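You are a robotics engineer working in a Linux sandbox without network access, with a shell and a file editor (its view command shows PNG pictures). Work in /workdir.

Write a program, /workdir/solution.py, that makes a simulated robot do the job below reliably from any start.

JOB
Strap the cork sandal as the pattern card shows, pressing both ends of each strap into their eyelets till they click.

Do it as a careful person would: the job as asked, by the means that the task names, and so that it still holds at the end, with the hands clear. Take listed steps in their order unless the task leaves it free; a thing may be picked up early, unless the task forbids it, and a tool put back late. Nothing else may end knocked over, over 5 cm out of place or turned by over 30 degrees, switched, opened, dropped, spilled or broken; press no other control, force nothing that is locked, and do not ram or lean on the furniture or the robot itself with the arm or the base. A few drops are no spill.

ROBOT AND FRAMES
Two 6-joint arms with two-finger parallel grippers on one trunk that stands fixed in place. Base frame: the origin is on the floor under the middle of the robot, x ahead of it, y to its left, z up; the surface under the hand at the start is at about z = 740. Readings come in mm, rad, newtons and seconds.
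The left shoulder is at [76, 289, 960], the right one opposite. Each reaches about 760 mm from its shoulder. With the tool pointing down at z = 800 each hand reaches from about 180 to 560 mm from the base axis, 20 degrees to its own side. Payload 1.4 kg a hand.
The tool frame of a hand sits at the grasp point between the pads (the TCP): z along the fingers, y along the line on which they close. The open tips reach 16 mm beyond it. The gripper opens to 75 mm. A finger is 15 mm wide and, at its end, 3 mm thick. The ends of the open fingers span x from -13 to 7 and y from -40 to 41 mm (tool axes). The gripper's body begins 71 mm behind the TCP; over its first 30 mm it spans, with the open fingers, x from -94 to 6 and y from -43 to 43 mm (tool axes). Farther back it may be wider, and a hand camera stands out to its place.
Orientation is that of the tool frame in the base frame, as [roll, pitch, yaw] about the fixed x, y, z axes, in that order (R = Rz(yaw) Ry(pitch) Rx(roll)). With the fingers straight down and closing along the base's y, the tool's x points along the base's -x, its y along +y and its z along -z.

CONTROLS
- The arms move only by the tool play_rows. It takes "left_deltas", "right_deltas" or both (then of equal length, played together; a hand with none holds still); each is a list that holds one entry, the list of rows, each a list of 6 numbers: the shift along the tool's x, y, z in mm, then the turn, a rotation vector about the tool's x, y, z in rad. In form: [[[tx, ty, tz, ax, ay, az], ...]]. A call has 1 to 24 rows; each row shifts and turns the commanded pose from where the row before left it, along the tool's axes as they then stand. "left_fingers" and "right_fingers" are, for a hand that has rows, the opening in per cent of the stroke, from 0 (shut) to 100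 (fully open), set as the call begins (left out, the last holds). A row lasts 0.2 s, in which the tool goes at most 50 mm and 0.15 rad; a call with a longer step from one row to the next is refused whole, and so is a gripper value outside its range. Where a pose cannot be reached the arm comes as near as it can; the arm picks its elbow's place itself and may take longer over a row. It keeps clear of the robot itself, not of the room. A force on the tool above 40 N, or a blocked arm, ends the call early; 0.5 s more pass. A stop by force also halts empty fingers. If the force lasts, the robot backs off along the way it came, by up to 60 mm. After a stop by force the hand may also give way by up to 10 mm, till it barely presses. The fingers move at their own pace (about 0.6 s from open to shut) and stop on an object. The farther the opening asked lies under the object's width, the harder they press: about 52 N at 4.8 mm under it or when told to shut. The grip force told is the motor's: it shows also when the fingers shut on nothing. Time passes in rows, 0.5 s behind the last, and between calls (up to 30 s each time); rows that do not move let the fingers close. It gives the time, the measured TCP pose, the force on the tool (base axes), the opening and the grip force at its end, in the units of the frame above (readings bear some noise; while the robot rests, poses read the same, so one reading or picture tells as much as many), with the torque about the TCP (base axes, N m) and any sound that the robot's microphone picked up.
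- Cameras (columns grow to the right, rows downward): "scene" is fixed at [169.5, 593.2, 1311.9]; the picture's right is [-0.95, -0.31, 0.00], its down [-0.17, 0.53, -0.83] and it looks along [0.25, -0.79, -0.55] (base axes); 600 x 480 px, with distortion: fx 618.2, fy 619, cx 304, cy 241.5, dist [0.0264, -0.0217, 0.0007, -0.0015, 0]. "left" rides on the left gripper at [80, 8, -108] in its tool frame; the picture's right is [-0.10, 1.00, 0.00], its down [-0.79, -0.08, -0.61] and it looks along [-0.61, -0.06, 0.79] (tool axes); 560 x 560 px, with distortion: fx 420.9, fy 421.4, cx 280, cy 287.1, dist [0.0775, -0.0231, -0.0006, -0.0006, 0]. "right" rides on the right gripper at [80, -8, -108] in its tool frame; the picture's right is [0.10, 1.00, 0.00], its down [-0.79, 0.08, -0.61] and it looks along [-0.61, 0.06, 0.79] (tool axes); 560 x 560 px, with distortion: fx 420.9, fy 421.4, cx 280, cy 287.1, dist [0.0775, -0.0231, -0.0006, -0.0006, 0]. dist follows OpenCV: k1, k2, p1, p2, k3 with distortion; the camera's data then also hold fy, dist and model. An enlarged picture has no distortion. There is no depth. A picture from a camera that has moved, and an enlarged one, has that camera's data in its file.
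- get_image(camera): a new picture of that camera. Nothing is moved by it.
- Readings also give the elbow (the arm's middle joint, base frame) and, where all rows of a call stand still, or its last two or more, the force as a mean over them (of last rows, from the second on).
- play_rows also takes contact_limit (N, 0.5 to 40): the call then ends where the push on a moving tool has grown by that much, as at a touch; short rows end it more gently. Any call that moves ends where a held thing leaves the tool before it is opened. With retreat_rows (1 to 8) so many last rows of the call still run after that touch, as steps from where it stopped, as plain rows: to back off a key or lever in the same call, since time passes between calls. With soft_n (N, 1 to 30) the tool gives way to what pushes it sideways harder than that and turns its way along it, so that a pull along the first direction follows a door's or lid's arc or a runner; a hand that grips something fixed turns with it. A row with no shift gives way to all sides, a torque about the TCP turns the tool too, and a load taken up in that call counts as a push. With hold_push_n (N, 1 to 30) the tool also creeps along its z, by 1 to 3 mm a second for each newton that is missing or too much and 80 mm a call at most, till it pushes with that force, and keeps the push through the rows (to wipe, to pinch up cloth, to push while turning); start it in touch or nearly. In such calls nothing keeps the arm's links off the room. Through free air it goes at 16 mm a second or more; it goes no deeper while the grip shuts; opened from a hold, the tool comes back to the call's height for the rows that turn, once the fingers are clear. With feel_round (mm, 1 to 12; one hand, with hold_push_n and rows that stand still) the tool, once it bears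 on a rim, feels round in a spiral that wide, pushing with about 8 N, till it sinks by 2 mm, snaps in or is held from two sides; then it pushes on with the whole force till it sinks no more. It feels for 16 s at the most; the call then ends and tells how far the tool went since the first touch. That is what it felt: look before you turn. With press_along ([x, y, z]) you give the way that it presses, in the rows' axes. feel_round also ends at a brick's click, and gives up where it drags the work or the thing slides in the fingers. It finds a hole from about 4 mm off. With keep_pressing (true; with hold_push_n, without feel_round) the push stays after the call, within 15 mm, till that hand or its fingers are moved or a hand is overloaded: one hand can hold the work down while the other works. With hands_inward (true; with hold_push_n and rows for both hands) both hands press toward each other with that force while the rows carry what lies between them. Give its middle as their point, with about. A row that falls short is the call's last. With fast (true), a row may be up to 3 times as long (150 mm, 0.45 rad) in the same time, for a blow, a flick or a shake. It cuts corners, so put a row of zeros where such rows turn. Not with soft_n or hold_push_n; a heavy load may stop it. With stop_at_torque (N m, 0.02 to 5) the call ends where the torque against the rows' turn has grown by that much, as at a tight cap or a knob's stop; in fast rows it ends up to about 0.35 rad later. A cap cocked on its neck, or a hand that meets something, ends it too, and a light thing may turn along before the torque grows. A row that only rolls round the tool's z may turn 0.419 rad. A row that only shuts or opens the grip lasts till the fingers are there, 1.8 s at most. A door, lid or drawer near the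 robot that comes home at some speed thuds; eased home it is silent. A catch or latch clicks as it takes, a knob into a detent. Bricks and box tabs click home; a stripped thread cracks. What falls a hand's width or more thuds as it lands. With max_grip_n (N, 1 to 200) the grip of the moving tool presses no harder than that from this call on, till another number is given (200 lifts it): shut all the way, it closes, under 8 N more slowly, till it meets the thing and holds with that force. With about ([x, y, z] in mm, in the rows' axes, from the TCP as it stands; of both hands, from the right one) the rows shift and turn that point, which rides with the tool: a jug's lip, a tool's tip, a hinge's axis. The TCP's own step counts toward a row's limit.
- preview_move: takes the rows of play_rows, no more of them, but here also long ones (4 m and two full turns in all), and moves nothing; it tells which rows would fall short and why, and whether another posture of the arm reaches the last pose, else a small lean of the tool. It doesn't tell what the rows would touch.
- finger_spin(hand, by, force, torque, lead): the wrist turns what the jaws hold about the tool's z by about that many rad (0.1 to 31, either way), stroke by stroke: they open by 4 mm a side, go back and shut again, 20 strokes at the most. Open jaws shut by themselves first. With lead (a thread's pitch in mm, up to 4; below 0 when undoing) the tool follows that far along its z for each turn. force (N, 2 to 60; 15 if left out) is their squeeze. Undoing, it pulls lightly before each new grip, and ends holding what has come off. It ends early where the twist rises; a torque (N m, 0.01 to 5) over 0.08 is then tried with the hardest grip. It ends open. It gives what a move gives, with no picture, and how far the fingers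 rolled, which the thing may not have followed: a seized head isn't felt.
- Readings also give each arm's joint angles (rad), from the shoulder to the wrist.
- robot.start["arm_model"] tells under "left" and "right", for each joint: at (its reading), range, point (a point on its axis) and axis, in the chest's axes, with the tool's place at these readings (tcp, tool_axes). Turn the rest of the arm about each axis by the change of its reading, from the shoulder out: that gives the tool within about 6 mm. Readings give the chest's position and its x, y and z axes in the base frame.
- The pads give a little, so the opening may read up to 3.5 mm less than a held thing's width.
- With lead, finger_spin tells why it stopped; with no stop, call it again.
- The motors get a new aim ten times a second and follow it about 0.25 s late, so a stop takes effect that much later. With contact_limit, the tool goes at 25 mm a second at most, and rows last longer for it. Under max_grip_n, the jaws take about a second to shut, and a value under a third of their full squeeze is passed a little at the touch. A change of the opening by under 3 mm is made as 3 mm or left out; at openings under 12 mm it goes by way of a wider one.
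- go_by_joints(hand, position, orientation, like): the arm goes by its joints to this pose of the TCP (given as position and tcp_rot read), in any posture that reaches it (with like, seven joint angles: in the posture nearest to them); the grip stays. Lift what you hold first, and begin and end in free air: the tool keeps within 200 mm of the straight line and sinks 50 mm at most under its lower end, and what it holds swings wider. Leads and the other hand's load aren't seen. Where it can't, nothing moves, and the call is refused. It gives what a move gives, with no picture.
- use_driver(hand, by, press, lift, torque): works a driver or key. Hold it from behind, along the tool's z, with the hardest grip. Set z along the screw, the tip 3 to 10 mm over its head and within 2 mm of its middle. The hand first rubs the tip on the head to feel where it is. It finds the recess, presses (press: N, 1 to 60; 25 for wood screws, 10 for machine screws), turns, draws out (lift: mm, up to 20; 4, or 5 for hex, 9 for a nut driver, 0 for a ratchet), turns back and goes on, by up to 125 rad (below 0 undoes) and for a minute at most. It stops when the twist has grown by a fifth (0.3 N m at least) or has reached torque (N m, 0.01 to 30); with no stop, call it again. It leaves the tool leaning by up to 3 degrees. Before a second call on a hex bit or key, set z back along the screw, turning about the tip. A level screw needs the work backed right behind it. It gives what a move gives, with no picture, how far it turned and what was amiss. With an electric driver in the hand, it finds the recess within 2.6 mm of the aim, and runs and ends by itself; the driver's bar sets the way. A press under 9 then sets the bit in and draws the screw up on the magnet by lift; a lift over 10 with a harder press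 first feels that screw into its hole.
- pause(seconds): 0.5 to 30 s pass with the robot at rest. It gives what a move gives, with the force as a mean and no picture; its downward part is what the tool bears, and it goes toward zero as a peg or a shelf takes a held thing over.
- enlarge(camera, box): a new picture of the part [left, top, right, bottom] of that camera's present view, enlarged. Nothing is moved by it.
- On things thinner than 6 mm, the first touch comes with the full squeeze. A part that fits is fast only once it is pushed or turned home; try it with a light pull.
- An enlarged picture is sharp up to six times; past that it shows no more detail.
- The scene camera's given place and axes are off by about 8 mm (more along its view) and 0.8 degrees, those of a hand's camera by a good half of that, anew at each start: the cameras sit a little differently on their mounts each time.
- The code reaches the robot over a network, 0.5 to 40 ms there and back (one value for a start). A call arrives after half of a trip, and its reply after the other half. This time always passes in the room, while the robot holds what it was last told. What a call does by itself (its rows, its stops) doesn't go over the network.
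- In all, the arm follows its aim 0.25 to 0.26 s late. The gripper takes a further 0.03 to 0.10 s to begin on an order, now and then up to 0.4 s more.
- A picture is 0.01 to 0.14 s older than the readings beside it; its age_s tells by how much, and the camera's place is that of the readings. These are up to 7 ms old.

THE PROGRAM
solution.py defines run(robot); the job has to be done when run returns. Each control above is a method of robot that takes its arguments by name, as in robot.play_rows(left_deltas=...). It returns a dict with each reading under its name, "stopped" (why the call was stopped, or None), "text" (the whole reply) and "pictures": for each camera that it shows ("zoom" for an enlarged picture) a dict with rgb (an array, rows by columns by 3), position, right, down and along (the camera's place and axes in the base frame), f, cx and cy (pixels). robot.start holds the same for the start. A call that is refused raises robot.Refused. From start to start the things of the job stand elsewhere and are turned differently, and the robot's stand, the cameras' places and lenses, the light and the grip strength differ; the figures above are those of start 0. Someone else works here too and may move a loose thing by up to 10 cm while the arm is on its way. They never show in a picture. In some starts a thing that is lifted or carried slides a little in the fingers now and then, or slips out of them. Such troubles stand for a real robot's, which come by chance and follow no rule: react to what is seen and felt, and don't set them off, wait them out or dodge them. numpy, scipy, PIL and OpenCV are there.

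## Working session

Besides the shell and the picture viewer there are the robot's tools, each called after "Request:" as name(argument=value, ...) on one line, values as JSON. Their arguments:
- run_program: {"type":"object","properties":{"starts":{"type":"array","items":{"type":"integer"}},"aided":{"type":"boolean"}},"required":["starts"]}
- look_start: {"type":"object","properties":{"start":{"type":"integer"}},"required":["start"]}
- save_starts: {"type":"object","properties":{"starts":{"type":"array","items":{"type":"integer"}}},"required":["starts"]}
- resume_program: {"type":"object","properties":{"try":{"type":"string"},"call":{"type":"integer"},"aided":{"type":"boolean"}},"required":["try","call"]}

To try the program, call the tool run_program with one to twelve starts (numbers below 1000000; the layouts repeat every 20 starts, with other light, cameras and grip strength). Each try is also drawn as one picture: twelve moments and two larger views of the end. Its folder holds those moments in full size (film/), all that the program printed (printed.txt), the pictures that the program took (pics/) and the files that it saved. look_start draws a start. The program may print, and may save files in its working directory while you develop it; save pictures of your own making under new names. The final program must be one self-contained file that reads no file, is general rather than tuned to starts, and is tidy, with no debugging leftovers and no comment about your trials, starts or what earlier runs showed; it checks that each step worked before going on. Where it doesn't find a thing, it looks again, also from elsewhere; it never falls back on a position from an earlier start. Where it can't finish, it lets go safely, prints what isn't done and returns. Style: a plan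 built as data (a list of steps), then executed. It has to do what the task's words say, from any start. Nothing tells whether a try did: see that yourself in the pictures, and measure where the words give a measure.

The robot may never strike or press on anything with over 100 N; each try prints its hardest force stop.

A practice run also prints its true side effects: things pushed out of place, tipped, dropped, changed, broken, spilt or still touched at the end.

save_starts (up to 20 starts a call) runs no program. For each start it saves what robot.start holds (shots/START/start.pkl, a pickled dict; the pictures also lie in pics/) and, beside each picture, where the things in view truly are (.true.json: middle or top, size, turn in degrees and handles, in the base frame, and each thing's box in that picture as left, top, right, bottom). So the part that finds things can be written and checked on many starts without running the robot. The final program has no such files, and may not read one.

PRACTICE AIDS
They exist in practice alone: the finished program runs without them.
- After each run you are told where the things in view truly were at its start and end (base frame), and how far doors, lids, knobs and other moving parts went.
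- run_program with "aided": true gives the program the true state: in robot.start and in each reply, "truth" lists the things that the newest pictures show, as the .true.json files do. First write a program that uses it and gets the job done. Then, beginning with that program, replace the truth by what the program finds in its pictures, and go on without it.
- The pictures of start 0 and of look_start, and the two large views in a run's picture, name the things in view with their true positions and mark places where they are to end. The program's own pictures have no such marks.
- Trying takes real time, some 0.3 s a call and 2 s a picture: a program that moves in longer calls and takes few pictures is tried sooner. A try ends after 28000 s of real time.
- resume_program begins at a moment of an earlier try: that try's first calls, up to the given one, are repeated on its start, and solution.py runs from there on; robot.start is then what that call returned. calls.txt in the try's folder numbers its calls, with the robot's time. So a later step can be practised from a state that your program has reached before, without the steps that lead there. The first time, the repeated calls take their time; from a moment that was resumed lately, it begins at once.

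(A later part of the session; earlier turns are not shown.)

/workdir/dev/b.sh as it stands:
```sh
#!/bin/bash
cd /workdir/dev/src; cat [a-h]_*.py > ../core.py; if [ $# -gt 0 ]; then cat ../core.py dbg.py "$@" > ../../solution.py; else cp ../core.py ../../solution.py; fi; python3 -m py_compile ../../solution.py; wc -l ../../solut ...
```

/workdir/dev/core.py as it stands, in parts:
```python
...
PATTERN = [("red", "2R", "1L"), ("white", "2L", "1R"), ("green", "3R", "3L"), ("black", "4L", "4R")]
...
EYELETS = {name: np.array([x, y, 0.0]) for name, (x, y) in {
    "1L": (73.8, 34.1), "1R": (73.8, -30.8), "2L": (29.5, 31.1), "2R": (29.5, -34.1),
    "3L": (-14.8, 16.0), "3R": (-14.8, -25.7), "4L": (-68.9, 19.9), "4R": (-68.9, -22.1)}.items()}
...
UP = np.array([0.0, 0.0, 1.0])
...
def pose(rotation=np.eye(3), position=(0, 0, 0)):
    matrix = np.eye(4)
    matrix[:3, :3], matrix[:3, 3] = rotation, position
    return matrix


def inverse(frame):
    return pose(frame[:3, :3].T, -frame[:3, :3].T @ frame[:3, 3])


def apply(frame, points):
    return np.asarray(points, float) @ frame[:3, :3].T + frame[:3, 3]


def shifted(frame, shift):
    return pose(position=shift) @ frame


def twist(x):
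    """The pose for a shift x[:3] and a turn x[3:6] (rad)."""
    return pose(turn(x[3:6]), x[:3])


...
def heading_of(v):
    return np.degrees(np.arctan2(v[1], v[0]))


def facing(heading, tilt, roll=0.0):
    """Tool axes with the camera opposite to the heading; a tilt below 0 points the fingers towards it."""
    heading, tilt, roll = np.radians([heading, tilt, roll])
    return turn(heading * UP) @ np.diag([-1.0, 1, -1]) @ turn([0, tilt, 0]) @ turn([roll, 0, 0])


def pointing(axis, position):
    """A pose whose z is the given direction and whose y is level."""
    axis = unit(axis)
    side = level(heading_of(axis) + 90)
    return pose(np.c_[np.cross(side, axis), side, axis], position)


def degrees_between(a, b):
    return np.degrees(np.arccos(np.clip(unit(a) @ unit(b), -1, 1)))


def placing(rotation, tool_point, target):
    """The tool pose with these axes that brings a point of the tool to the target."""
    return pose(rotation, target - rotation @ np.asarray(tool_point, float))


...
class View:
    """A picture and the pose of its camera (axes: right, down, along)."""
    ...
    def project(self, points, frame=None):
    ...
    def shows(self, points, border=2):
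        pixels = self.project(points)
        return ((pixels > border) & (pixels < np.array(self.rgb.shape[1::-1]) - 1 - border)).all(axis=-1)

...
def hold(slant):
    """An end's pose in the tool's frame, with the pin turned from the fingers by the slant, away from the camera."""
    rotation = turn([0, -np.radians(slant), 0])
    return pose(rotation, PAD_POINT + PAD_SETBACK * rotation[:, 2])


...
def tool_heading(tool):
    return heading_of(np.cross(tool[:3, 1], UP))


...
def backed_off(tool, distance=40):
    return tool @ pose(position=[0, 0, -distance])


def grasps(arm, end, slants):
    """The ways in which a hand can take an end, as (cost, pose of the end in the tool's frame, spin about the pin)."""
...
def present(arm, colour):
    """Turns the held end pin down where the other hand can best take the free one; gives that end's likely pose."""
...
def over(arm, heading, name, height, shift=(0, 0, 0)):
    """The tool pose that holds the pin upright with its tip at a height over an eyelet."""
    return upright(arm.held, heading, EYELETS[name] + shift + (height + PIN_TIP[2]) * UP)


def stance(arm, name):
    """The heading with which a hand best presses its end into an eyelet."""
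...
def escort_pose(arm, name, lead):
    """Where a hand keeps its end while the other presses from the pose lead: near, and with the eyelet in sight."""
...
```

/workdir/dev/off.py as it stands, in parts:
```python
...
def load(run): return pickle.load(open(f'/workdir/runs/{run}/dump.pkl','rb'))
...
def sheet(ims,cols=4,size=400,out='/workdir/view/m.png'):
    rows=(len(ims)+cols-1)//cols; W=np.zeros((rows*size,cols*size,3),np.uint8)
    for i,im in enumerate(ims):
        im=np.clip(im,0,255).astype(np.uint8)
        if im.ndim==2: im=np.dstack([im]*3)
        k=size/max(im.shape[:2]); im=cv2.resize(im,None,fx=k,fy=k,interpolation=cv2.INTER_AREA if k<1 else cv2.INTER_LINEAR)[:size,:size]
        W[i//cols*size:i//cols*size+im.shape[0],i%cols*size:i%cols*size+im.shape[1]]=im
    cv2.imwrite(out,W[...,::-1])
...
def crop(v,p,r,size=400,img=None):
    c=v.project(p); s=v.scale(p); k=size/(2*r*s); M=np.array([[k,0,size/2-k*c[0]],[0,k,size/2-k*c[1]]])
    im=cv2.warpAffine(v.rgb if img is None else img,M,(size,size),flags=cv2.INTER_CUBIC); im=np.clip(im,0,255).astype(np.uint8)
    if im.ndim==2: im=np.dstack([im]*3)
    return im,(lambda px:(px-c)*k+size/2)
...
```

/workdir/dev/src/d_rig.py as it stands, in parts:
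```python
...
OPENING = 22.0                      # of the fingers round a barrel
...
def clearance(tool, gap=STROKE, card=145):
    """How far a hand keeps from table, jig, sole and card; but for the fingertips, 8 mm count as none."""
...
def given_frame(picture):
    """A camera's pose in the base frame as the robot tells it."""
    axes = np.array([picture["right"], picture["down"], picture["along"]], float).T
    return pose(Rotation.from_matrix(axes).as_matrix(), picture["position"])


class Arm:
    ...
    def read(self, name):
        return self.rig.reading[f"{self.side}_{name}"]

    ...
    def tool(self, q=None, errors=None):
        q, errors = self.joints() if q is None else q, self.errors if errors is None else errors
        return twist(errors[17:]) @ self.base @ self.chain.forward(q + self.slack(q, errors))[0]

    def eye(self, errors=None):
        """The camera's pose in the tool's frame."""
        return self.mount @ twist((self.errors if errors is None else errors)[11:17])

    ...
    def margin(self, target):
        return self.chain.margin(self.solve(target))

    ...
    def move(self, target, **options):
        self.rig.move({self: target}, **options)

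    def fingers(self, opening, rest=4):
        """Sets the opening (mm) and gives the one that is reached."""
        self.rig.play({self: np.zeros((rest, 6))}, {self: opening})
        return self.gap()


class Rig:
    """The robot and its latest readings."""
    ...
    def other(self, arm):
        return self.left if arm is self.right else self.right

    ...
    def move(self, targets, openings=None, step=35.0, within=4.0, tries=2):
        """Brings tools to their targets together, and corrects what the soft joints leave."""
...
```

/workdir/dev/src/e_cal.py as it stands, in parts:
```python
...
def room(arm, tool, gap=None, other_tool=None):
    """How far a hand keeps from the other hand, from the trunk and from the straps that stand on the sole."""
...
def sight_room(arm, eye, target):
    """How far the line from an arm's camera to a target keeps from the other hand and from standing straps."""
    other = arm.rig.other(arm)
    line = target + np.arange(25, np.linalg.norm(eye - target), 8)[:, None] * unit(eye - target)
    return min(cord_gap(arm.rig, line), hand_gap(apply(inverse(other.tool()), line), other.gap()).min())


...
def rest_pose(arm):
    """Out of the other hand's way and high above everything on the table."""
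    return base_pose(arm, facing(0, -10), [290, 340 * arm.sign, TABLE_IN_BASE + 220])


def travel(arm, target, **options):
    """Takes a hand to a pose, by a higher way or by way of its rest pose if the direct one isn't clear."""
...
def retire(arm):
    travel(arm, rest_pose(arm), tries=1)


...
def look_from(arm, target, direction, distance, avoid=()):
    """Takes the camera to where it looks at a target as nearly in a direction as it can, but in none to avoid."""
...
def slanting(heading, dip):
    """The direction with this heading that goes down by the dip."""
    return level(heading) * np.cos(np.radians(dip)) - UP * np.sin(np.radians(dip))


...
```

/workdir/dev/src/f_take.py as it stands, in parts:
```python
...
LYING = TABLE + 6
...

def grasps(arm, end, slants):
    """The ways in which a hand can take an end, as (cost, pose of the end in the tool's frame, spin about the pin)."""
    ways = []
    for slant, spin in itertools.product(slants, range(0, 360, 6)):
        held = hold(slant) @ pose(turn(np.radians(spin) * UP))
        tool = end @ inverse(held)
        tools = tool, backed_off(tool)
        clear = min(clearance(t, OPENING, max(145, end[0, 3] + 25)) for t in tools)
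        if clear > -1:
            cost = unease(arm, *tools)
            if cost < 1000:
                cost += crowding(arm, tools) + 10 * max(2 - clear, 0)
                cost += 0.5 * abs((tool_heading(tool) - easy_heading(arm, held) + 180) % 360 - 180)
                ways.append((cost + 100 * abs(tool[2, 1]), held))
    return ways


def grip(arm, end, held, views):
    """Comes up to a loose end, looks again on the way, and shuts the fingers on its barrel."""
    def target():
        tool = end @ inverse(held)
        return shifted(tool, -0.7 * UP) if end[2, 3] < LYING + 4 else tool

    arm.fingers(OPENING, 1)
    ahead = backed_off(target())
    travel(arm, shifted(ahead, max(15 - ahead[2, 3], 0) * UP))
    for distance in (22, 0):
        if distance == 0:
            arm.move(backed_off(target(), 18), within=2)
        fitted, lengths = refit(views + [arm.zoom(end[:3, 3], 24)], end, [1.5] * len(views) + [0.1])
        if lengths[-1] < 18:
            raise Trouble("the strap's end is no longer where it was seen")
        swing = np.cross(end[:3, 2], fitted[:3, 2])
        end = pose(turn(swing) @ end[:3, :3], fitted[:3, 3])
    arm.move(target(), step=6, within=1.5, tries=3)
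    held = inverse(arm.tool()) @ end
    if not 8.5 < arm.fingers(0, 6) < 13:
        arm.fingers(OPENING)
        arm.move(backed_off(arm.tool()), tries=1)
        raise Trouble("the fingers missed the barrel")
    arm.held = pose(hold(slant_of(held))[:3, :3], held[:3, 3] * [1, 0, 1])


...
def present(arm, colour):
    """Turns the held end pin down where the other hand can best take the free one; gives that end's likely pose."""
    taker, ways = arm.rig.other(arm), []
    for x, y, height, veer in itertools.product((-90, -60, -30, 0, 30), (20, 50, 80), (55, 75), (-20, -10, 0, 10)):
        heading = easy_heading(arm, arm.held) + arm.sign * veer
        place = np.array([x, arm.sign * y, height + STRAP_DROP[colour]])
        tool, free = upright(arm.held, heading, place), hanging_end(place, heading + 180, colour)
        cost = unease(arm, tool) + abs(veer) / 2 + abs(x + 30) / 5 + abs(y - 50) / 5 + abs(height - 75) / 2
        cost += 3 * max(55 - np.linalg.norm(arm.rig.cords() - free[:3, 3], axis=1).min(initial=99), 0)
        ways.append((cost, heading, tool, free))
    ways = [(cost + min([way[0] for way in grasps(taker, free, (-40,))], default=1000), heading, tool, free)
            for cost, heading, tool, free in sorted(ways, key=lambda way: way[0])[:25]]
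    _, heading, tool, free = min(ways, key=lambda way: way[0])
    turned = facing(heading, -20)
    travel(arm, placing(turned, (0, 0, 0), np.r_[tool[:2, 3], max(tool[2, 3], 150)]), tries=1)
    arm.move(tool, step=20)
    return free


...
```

```bash
cd /workdir; cat > dev/mock.py <<'E'
exec(open('/workdir/dev/off.py').read())
LAY=pickle.load(open('/workdir/dev/lay.pkl','rb'))
class Mock:
    class Refused(Exception): pass
    def __init__(s,n):
        s.start=pickle.load(open(f'/workdir/shots/{n}/start.pkl','rb')); s.o=dict(s.start); s.n=0
    def preview_move(s,**k): return dict(text='every row is in reach')
    def play_rows(s,**k):
        o=dict(s.o); s.n+=1
        for h in ('left','right'):
            T=pose(Rotation.from_euler('xyz',o[h+'_tcp_rot']).as_matrix(),o[h+'_position'])
            for r in k.get(h+'_deltas',[[]])[0]: T=T@twist(np.array(r))
            o[h+'_position']=T[:3,3]; o[h+'_tcp_rot']=Rotation.from_matrix(T[:3,:3]).as_euler('xyz')
            if h+'_fingers' in k: o[h+'_grip_width']=max(k[h+'_fingers']*.75,10.5)
        o['text']=''; o['stopped']=None; s.o=o; return o
def mock(n):
    rig=Rig(Mock(n)); c=np.array([t['centre'] for t in LAY[n] if t['name']=='cork sandal sole'][0])+[0,0,12]
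    rig.left.base=rig.right.base=pose(position=-c); rig.move({a:rest_pose(a) for a in rig.arms},tries=1)
    def ends(col):
        P=[np.array(t['centre'])-c for t in LAY[n] if t['name']==col+' strap end']
        return [pointing(a-b,a) for a,b in (P,P[::-1])]
    return rig,c,ends
E
cat > dev/t30.py <<'E'
exec(open('/workdir/dev/mock.py').read())
def info(arm,T,o=None): return 'h%4d m%.2f r%3d c%3d'%(tool_heading(T),arm.margin(T),room(arm,T,OPENING,o),clearance(T,OPENING,400))
for n in [int(a) for a in sys.argv[1:]]:
    rig,c,ends=mock(n); print('layout',n,c)
    for col,A,B in PATTERN:
        t0=time.time(); a=rig.left if A[1]=='L' else rig.right; b=rig.other(a)
        ways=[(cost,held,end) for end in ends(col) for cost,held in grasps(a,end,(45,))]
        cost,held,end=min(ways,key=lambda w:w[0]); T=end@inverse(held); s='%-5s pick %3d y%4d spin%3d %s'%(col,cost,end[1,3],np.degrees(np.arcsin(T[2,1])),info(a,T))
        a.move(shifted(T,150*UP)); a.fingers(0); a.held=hold(45)
        free=present(a,col); cost,held=min(grasps(b,free,(-40,)),key=lambda w:w[0]); T=free@inverse(held)
        s+=' | pres %s %s | take %3d spin%3d %s'%(a.tool()[:3,3].round(),info(a,a.tool()),cost,np.degrees(np.arcsin(T[2,1])),info(b,T))
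        b.move(T); b.fingers(0); b.held=hold(-40)
        h=stance(a,A); lead=over(a,h,A,0); E=escort_pose(b,A,lead); rig.move({a:lead,b:E}); eye=(E@b.eye())[:3,3]
        s+='\n        first %s | escort %s aside %d at %s'%(info(a,over(a,h,A,-10)),info(b,E),(heading_of(EYELETS[A]-eye)-h+90)%180-90,((E@b.held)[:3,3]-EYELETS[A]).round())
        rig.filled[A]=col; a.held=None; a.fingers(OPENING); a.move(backed_off(a.tool(),60)); retire(a)
        h=stance(b,B); b.move(over(b,h,B,0)); s+=' | second %s'%info(b,over(b,h,B,-10))
        d=look_from(a,EYELETS[B],slanting(h-a.sign*70,30),260); s+=' | obs aside %d dip %d dist %d sight %d'%((heading_of(d)-h+90)%180-90,90-degrees_between(d,-UP),np.linalg.norm(d),sight_room(a,EYELETS[B]-d,EYELETS[B]))
        rig.filled[B]=col; b.held=None; b.fingers(OPENING); b.move(backed_off(b.tool(),60)); retire(a); retire(b)
        print(s,'t%.0f'%(time.time()-t0))
E
python3 dev/t30.py 0 2 9 1
```

```text
layout 0 [335. -69. 772.]
red   pick 564 y -78 spin  5 h  16 m0.34 r  1 c  1 | pres [-27. -31. 121.] h -74 m0.58 r 83 c 97 | take  12 spin  0 h -75 m0.50 r 31 c 76
        first h -75 m0.57 r 35 c  3 | escort h -14 m0.58 r 17 c 71 aside 32 at [-7. 85. 70.] | second h -51 m0.56 r 63 c  4 | obs aside 74 dip 29 dist 320 sight 12 t5
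white pick 431 y 151 spin  0 h  -7 m0.61 r  9 c  2 | pres [-24.  59. 144.] h  54 m0.47 r 89 c120 | take   2 spin  0 h  54 m0.68 r 39 c 76
        first h  69 m0.33 r 15 c  3 | escort h  23 m0.62 r 22 c 71 aside -19 at [ -1. -85.  70.] | second h  59 m0.66 r 11 c  4 | obs aside -83 dip 29 dist 320 sight 13 t6
green pick  36 y-171 spin  0 h  -1 m0.64 r 72 c  2 | pres [-27. -61. 165.] h -74 m0.53 r 91 c141 | take  11 spin  6 h -51 m0.57 r 35 c 75
        first h -78 m0.55 r 20 c  3 | escort h -77 m0.58 r 38 c 71 aside -18 at [47. 88. 70.] | second h -59 m0.64 r 26 c  4 | obs aside -66 dip 29 dist 320 sight 13 t6Traceback (most recent call last):
  File "/workdir/dev/t30.py", line 10, in <module>
    free=present(a,col); cost,held=min(grasps(b,free,(-40,)),key=lambda w:w[0]); T=free@inverse(held)
  File "<string>", line 1071, in present
  File "<string>", line 807, in travel
  File "<string>", line 674, in move
  File "<string>", line 723, in move
Trouble: a pose is out of reach
```

```bash
cd /workdir; python3 - <<'E'
p='/workdir/dev/src/f_take.py'; s=open(p).read()
s=s.replace('''    turned = facing(heading, -20)
    travel(arm, placing(turned, (0, 0, 0), np.r_[tool[:2, 3], max(tool[2, 3], 150)]), tries=1)
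''','''    halfway = [pose(facing(heading, tilt), np.r_[tool[:2, 3], 150]) for tilt in range(-30, 46, 5)]
    travel(arm, next((half for half in halfway if arm.margin(half) > 0.08), tool), tries=1)
''')
s=s.replace('''def grasps(arm''','''def approach(end, held, distance):
    """The tool pose at a distance before a grasp: over an end that lies on the table, else back along the fingers."""
    tool = end @ inverse(held)
    return shifted(tool, (distance - 0.7) * UP) if end[2, 3] < LYING + 4 else backed_off(tool, distance)


def grasps(arm''')
s=s.replace("tools = tool, backed_off(tool)\n","tools = tool, approach(end, held, 40)\n")
s=s.replace('''    def target():
        tool = end @ inverse(held)
        return shifted(tool, -0.7 * UP) if end[2, 3] < LYING + 4 else tool

    arm.fingers(OPENING, 1)
    ahead = backed_off(target())
    travel(arm, shifted(ahead, max(15 - ahead[2, 3], 0) * UP))
    for distance in (22, 0):
        if distance == 0:
            arm.move(backed_off(target(), 18), within=2)
''','''    arm.fingers(OPENING, 1)
    travel(arm, approach(end, held, 40))
    for distance, within in (14, 2), (0, 1.5):
''')
s=s.replace('''    arm.move(target(), step=6, within=1.5, tries=3)
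''','''        arm.move(approach(end, held, distance), step=6, within=within, tries=3)
''')
s=s.replace("arm.move(backed_off(arm.tool()), tries=1)\n        raise","arm.move(approach(end, held, 40), tries=1)\n        raise")
open(p,'w').write(s)
E
dev/b.sh; (python3 dev/t30.py 0 2 > /tmp/a.txt 2>&1 & python3 dev/t30.py 9 1 >/tmp/b.txt 2>&1; wait; cat /tmp/a.txt /tmp/b.txt)
```

```text
1192 ../../solution.py
layout 0 [335. -69. 772.]
red   pick 172 y -78 spin  0 h  16 m0.36 r  0 c  2 | pres [-57. -31. 121.] h -74 m0.55 r 60 c 97 | take  12 spin  0 h -75 m0.52 r 31 c 76
        first h -75 m0.57 r 35 c  3 | escort h -14 m0.58 r 17 c 71 aside 32 at [-7. 85. 70.] | second h -51 m0.56 r 63 c  4 | obs aside 74 dip 29 dist 320 sight 12 t4
white pick  83 y 151 spin  0 h  -7 m0.61 r  9 c  2 | pres [-24.  59. 144.] h  54 m0.47 r 89 c120 | take   2 spin  0 h  54 m0.68 r 39 c 76
        first h  69 m0.33 r 15 c  3 | escort h  23 m0.62 r 22 c 71 aside -19 at [ -1. -85.  70.] | second h  59 m0.66 r 11 c  4 | obs aside -83 dip 29 dist 320 sight 13 t6
green pick  36 y-171 spin  0 h  -1 m0.64 r 72 c  2 | pres [-27. -61. 165.] h -74 m0.53 r 91 c141 | take  11 spin  6 h -51 m0.57 r 35 c 75
        first h -78 m0.55 r 20 c  3 | escort h -77 m0.58 r 38 c 71 aside -18 at [47. 88. 70.] | second h -59 m0.64 r 26 c  4 | obs aside -66 dip 29 dist 320 sight 13 t6
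black pick  28 y 141 spin  0 h  17 m0.60 r 27 c  2 | pres [-25.  60. 191.] h  65 m0.39 r 92 c167 | take   4 spin -1 h  53 m0.50 r 25 c 76
        first h  59 m0.33 r 23 c  1 | escort h  95 m0.46 r 22 c 71 aside 23 at [-42. -74.  70.] | second h  87 m0.45 r 21 c  4 | obs aside 64 dip 43 dist 320 sight 9 t7
Traceback (most recent call last):
  File "/workdir/dev/t30.py", line 4, in <module>
    rig,c,ends=mock(n); print('layout',n,c)
               ~~~~^^^
  File "<string>", line 17, in mock
IndexError: list index out of range
layout 9 [435.  31. 772.]
red   pick  69 y -72 spin  0 h   7 m0.54 r 97 c  0 | pres [-55. -30. 121.] h -64 m0.43 r164 c 97 | take   7 spin  0 h -65 m0.54 r 31 c 76
        first h -75 m0.35 r 24 c  3 | escort h  -5 m0.60 r 24 c 51 aside 42 at [-22.  82.  50.] | second h -51 m0.51 r 63 c  4 | obs aside 74 dip 29 dist 320 sight 12 t4
white pick  30 y 217 spin  0 h  13 m0.67 r 87 c  2 | pres [-27.  61. 144.] h  74 m0.46 r 93 c120 | take  12 spin  0 h  74 m0.43 r 39 c 76
        first h  84 m0.37 r 19 c  3 | escort h  14 m0.52 r 29 c 71 aside -41 at [ -9. -85.  70.] | second h  59 m0.43 r 11 c  4 | obs aside -83 dip 29 dist 320 sight 13 t5
green pick  42 y-175 spin  0 h   9 m0.59 r 86 c  2 | pres [-27. -61. 165.] h -75 m0.41 r 95 c141 | take  11 spin  6 h -51 m0.59 r 35 c 75
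        first h -75 m0.35 r 19 c  3 | escort h  -5 m0.66 r 24 c 51 aside 42 at [-22.  82.  50.] | second h -51 m0.63 r 23 c  4 | obs aside 74 dip 29 dist 320 sight 12 t6
black pick  35 y 134 spin  0 h   3 m0.58 r 38 c  2 | pres [-57.  61. 191.] h  74 m0.43 r 92 c167 | take   5 spin -2 h  51 m0.61 r 39 c 76
        first h  75 m0.48 r 29 c  3 | escort h  14 m0.64 r 17 c 71 aside -32 at [ -7. -85.  70.] | second h  51 m0.64 r 22 c  4 | obs aside -74 dip 29 dist 320 sight 12 t6
layout 1 [385.  31. 772.]
Traceback (most recent call last):
  File "/workdir/dev/t30.py", line 8, in <module>
    cost,held,end=min(ways,key=lambda w:w[0]); T=end@inverse(held); s='%-5s pick %3d y%4d spin%3d %s'%(col,cost,end[1,3],np.degrees(np.arcsin(T[2,1])),info(a,T))
                  ~~~^^^^^^^^^^^^^^^^^^^^^^^^
ValueError: min() iterable argument is empty
```

```bash
cd /workdir; python3 - <<'E'
import pickle,numpy as np
L=pickle.load(open('/workdir/dev/lay.pkl','rb'))
for n,l in L.items():
    print(n,[(t['name'][:6],t['centre'][:2]) for t in l if t['name'] in('cork sandal sole','heel plate','unsoled court shoe') or t['name'].endswith('strap end')])
E
```

```text
0 [('red st', [215.0, -192.0]), ('red st', [366.0, -147.0]), ('white ', [203.0, 106.0]), ('white ', [378.0, 82.0]), ('green ', [326.0, -235.0]), ('green ', [522.0, -240.0]), ('black ', [211.0, 6.0]), ('black ', [422.0, 72.0]), ('heel p', [324.0, 214.0]), ('cork s', [335.0, -69.0])]
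1 [('red st', [306.0, -37.0]), ('red st', [464.0, -44.0]), ('white ', [299.0, 173.0]), ('white ', [475.0, 168.0]), ('green ', [251.0, -110.0]), ('green ', [446.0, -92.0]), ('black ', [256.0, 113.0]), ('black ', [477.0, 110.0]), ('cork s', [385.0, 31.0]), ('heel p', [374.0, 314.0])]
2 [('red st', [430.0, -241.0]), ('red st', [588.0, -249.0]), ('white ', [388.0, 89.0]), ('white ', [564.0, 93.0]), ('green ', [359.0, -364.0]), ('green ', [540.0, -289.0]), ('black ', [369.0, 18.0]), ('black ', [590.0, 19.0]), ('unsole', [475.0, 371.0])]
3 [('red st', [348.0, -222.0]), ('red st', [506.0, -231.0]), ('white ', [363.0, 43.0]), ('white ', [533.0, 88.0]), ('green ', [313.0, -295.0]), ('green ', [509.0, -278.0]), ('black ', [310.0, 32.0]), ('black ', [525.0, -20.0]), ('cork s', [435.0, -119.0]), ('heel p', [424.0, 164.0])]
4 [('red st', [369.0, -173.0]), ('red st', [527.0, -172.0]), ('white ', [433.0, 92.0]), ('white ', [591.0, 168.0]), ('green ', [311.0, -227.0]), ('green ', [505.0, -204.0]), ('black ', [347.0, 32.0]), ('black ', [568.0, 27.0]), ('heel p', [424.0, 214.0]), ('cork s', [435.0, -69.0])]
5 [('red st', [390.0, -154.0]), ('red st', [545.0, -122.0]), ('white ', [353.0, 137.0]), ('white ', [526.0, 171.0]), ('green ', [339.0, -219.0]), ('green ', [535.0, -214.0]), ('black ', [311.0, 71.0]), ('black ', [532.0, 83.0]), ('cork s', [435.0, -19.0]), ('heel p', [424.0, 264.0])]
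6 [('red st', [258.0, -163.0]), ('red st', [414.0, -186.0]), ('white ', [262.0, 86.0]), ('white ', [435.0, 52.0]), ('green ', [285.0, -247.0]), ('green ', [475.0, -298.0]), ('black ', [278.0, 41.0]), ('black ', [499.0, 33.0]), ('cork s', [385.0, -69.0]), ('heel p', [374.0, 214.0])]
7 [('red st', [279.0, -43.0]), ('red st', [433.0, -78.0]), ('white ', [297.0, 151.0]), ('white ', [450.0, 237.0]), ('green ', [418.0, -128.0]), ('black ', [234.0, 185.0]), ('black ', [455.0, 181.0]), ('cork s', [335.0, 31.0]), ('heel p', [324.0, 314.0])]
8 [('red st', [338.0, -202.0]), ('red st', [496.0, -214.0]), ('white ', [311.0, 94.0]), ('white ', [486.0, 79.0]), ('green ', [341.0, -268.0]), ('green ', [531.0, -315.0]), ('black ', [310.0, 3.0]), ('black ', [526.0, -44.0]), ('cork s', [435.0, -119.0]), ('heel p', [424.0, 164.0])]
9 [('red st', [346.0, -63.0]), ('red st', [503.0, -41.0]), ('white ', [322.0, 208.0]), ('white ', [494.0, 248.0]), ('green ', [340.0, -177.0]), ('green ', [533.0, -144.0]), ('black ', [315.0, 153.0]), ('black ', [536.0, 165.0]), ('heel p', [424.0, 314.0]), ('cork s', [435.0, 31.0])]
10 [('red st', [265.0, -168.0]), ('red st', [422.0, -155.0]), ('white ', [276.0, 125.0]), ('white ', [450.0, 98.0]), ('green ', [207.0, -232.0]), ('green ', [398.0, -276.0]), ('black ', [214.0, 14.0]), ('black ', [435.0, 23.0]), ('heel p', [324.0, 214.0]), ('cork s', [335.0, -69.0])]
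11 [('red st', [289.0, -206.0]), ('red st', [437.0, -151.0]), ('white ', [293.0, 46.0]), ('white ', [439.0, 144.0]), ('green ', [221.0, -175.0]), ('green ', [415.0, -199.0]), ('black ', [222.0, 74.0]), ('black ', [441.0, 51.0]), ('cork s', [335.0, -69.0]), ('heel p', [324.0, 214.0])]
12 [('red st', [365.0, -251.0]), ('red st', [517.0, -210.0]), ('white ', [413.0, 87.0]), ('white ', [589.0, 86.0]), ('green ', [407.0, -310.0]), ('green ', [597.0, -358.0]), ('black ', [353.0, 29.0]), ('black ', [572.0, 2.0]), ('unsole', [475.0, 371.0])]
13 [('red st', [208.0, -140.0]), ('red st', [364.0, -164.0]), ('white ', [247.0, 84.0]), ('white ', [419.0, 122.0]), ('green ', [248.0, -234.0]), ('green ', [433.0, -298.0]), ('black ', [207.0, 3.0]), ('black ', [425.0, 39.0]), ('cork s', [335.0, -69.0]), ('heel p', [324.0, 214.0])]
14 [('red st', [314.0, -148.0]), ('red st', [472.0, -150.0]), ('white ', [350.0, 61.0]), ('white ', [499.0, 154.0]), ('green ', [301.0, -193.0]), ('green ', [495.0, -219.0]), ('black ', [260.0, 29.0]), ('black ', [476.0, 75.0]), ('heel p', [374.0, 214.0]), ('cork s', [385.0, -69.0])]
15 [('red st', [285.0, -92.0]), ('red st', [443.0, -94.0]), ('white ', [299.0, 232.0]), ('white ', [473.0, 260.0]), ('green ', [248.0, -134.0]), ('green ', [440.0, -176.0]), ('black ', [327.0, 148.0]), ('black ', [547.0, 165.0]), ('cork s', [385.0, 31.0]), ('heel p', [374.0, 314.0])]
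16 [('red st', [327.0, -174.0]), ('red st', [484.0, -182.0]), ('white ', [331.0, 68.0]), ('white ', [489.0, 146.0]), ('green ', [299.0, -291.0]), ('green ', [490.0, -246.0]), ('black ', [280.0, 43.0]), ('black ', [499.0, 13.0]), ('unsole', [375.0, 421.0])]
17 [('red st', [281.0, -164.0]), ('red st', [437.0, -190.0]), ('white ', [423.0, 17.0]), ('white ', [555.0, 133.0]), ('green ', [293.0, -261.0]), ('green ', [483.0, -306.0]), ('black ', [300.0, 116.0]), ('black ', [495.0, 12.0]), ('cork s', [385.0, -69.0]), ('heel p', [374.0, 214.0])]
18 [('red st', [350.0, -48.0]), ('red st', [508.0, -50.0]), ('white ', [356.0, 199.0]), ('white ', [530.0, 223.0]), ('green ', [379.0, -195.0]), ('green ', [561.0, -122.0]), ('black ', [308.0, 171.0]), ('black ', [527.0, 138.0]), ('heel p', [424.0, 314.0]), ('cork s', [435.0, 31.0])]
19 [('red st', [350.0, -247.0]), ('red st', [505.0, -220.0]), ('white ', [359.0, 40.0]), ('white ', [533.0, 63.0]), ('green ', [360.0, -349.0]), ('green ', [544.0, -281.0]), ('black ', [306.0, -44.0]), ('black ', [520.0, 14.0]), ('cork s', [435.0, -119.0]), ('heel p', [424.0, 164.0])]
```

```bash
cd /workdir; cat > dev/t31.py <<'E'
exec(open('/workdir/dev/off.py').read())
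ims=[]
for n in (0,1,2,3,4,5,6,7,8,9,10,11):
    st=pickle.load(open(f'shots/{n}/start.pkl','rb')); p=st['pictures']['scene']; v=View(p,given_frame(p))
    for h in ('left','right'):
        T=pose(Rotation.from_euler('xyz',st[h+'_tcp_rot']).as_matrix(),st[h+'_position']); E=given_frame(st['pictures'][h])
        c=apply(E,[0,0,-15])
        if v.shows(c,30):
            im,f=crop(v,c,70); im=np.clip(im*1.4,0,255).astype(np.uint8)
            P=np.array(list(itertools.product((-15,15),(-15,15),(-30,0)))); px=f(v.project(apply(E,P)))
            for i in range(8):
                for j in range(i):
                    if (P[i]!=P[j]).sum()==1: cv2.line(im,tuple(px[i].astype(int)),tuple(px[j].astype(int)),(255,255,0),1)
            ims.append(im)
sheet(ims[:12])
E
python3 dev/t31.py
```

```text
(no output)
```

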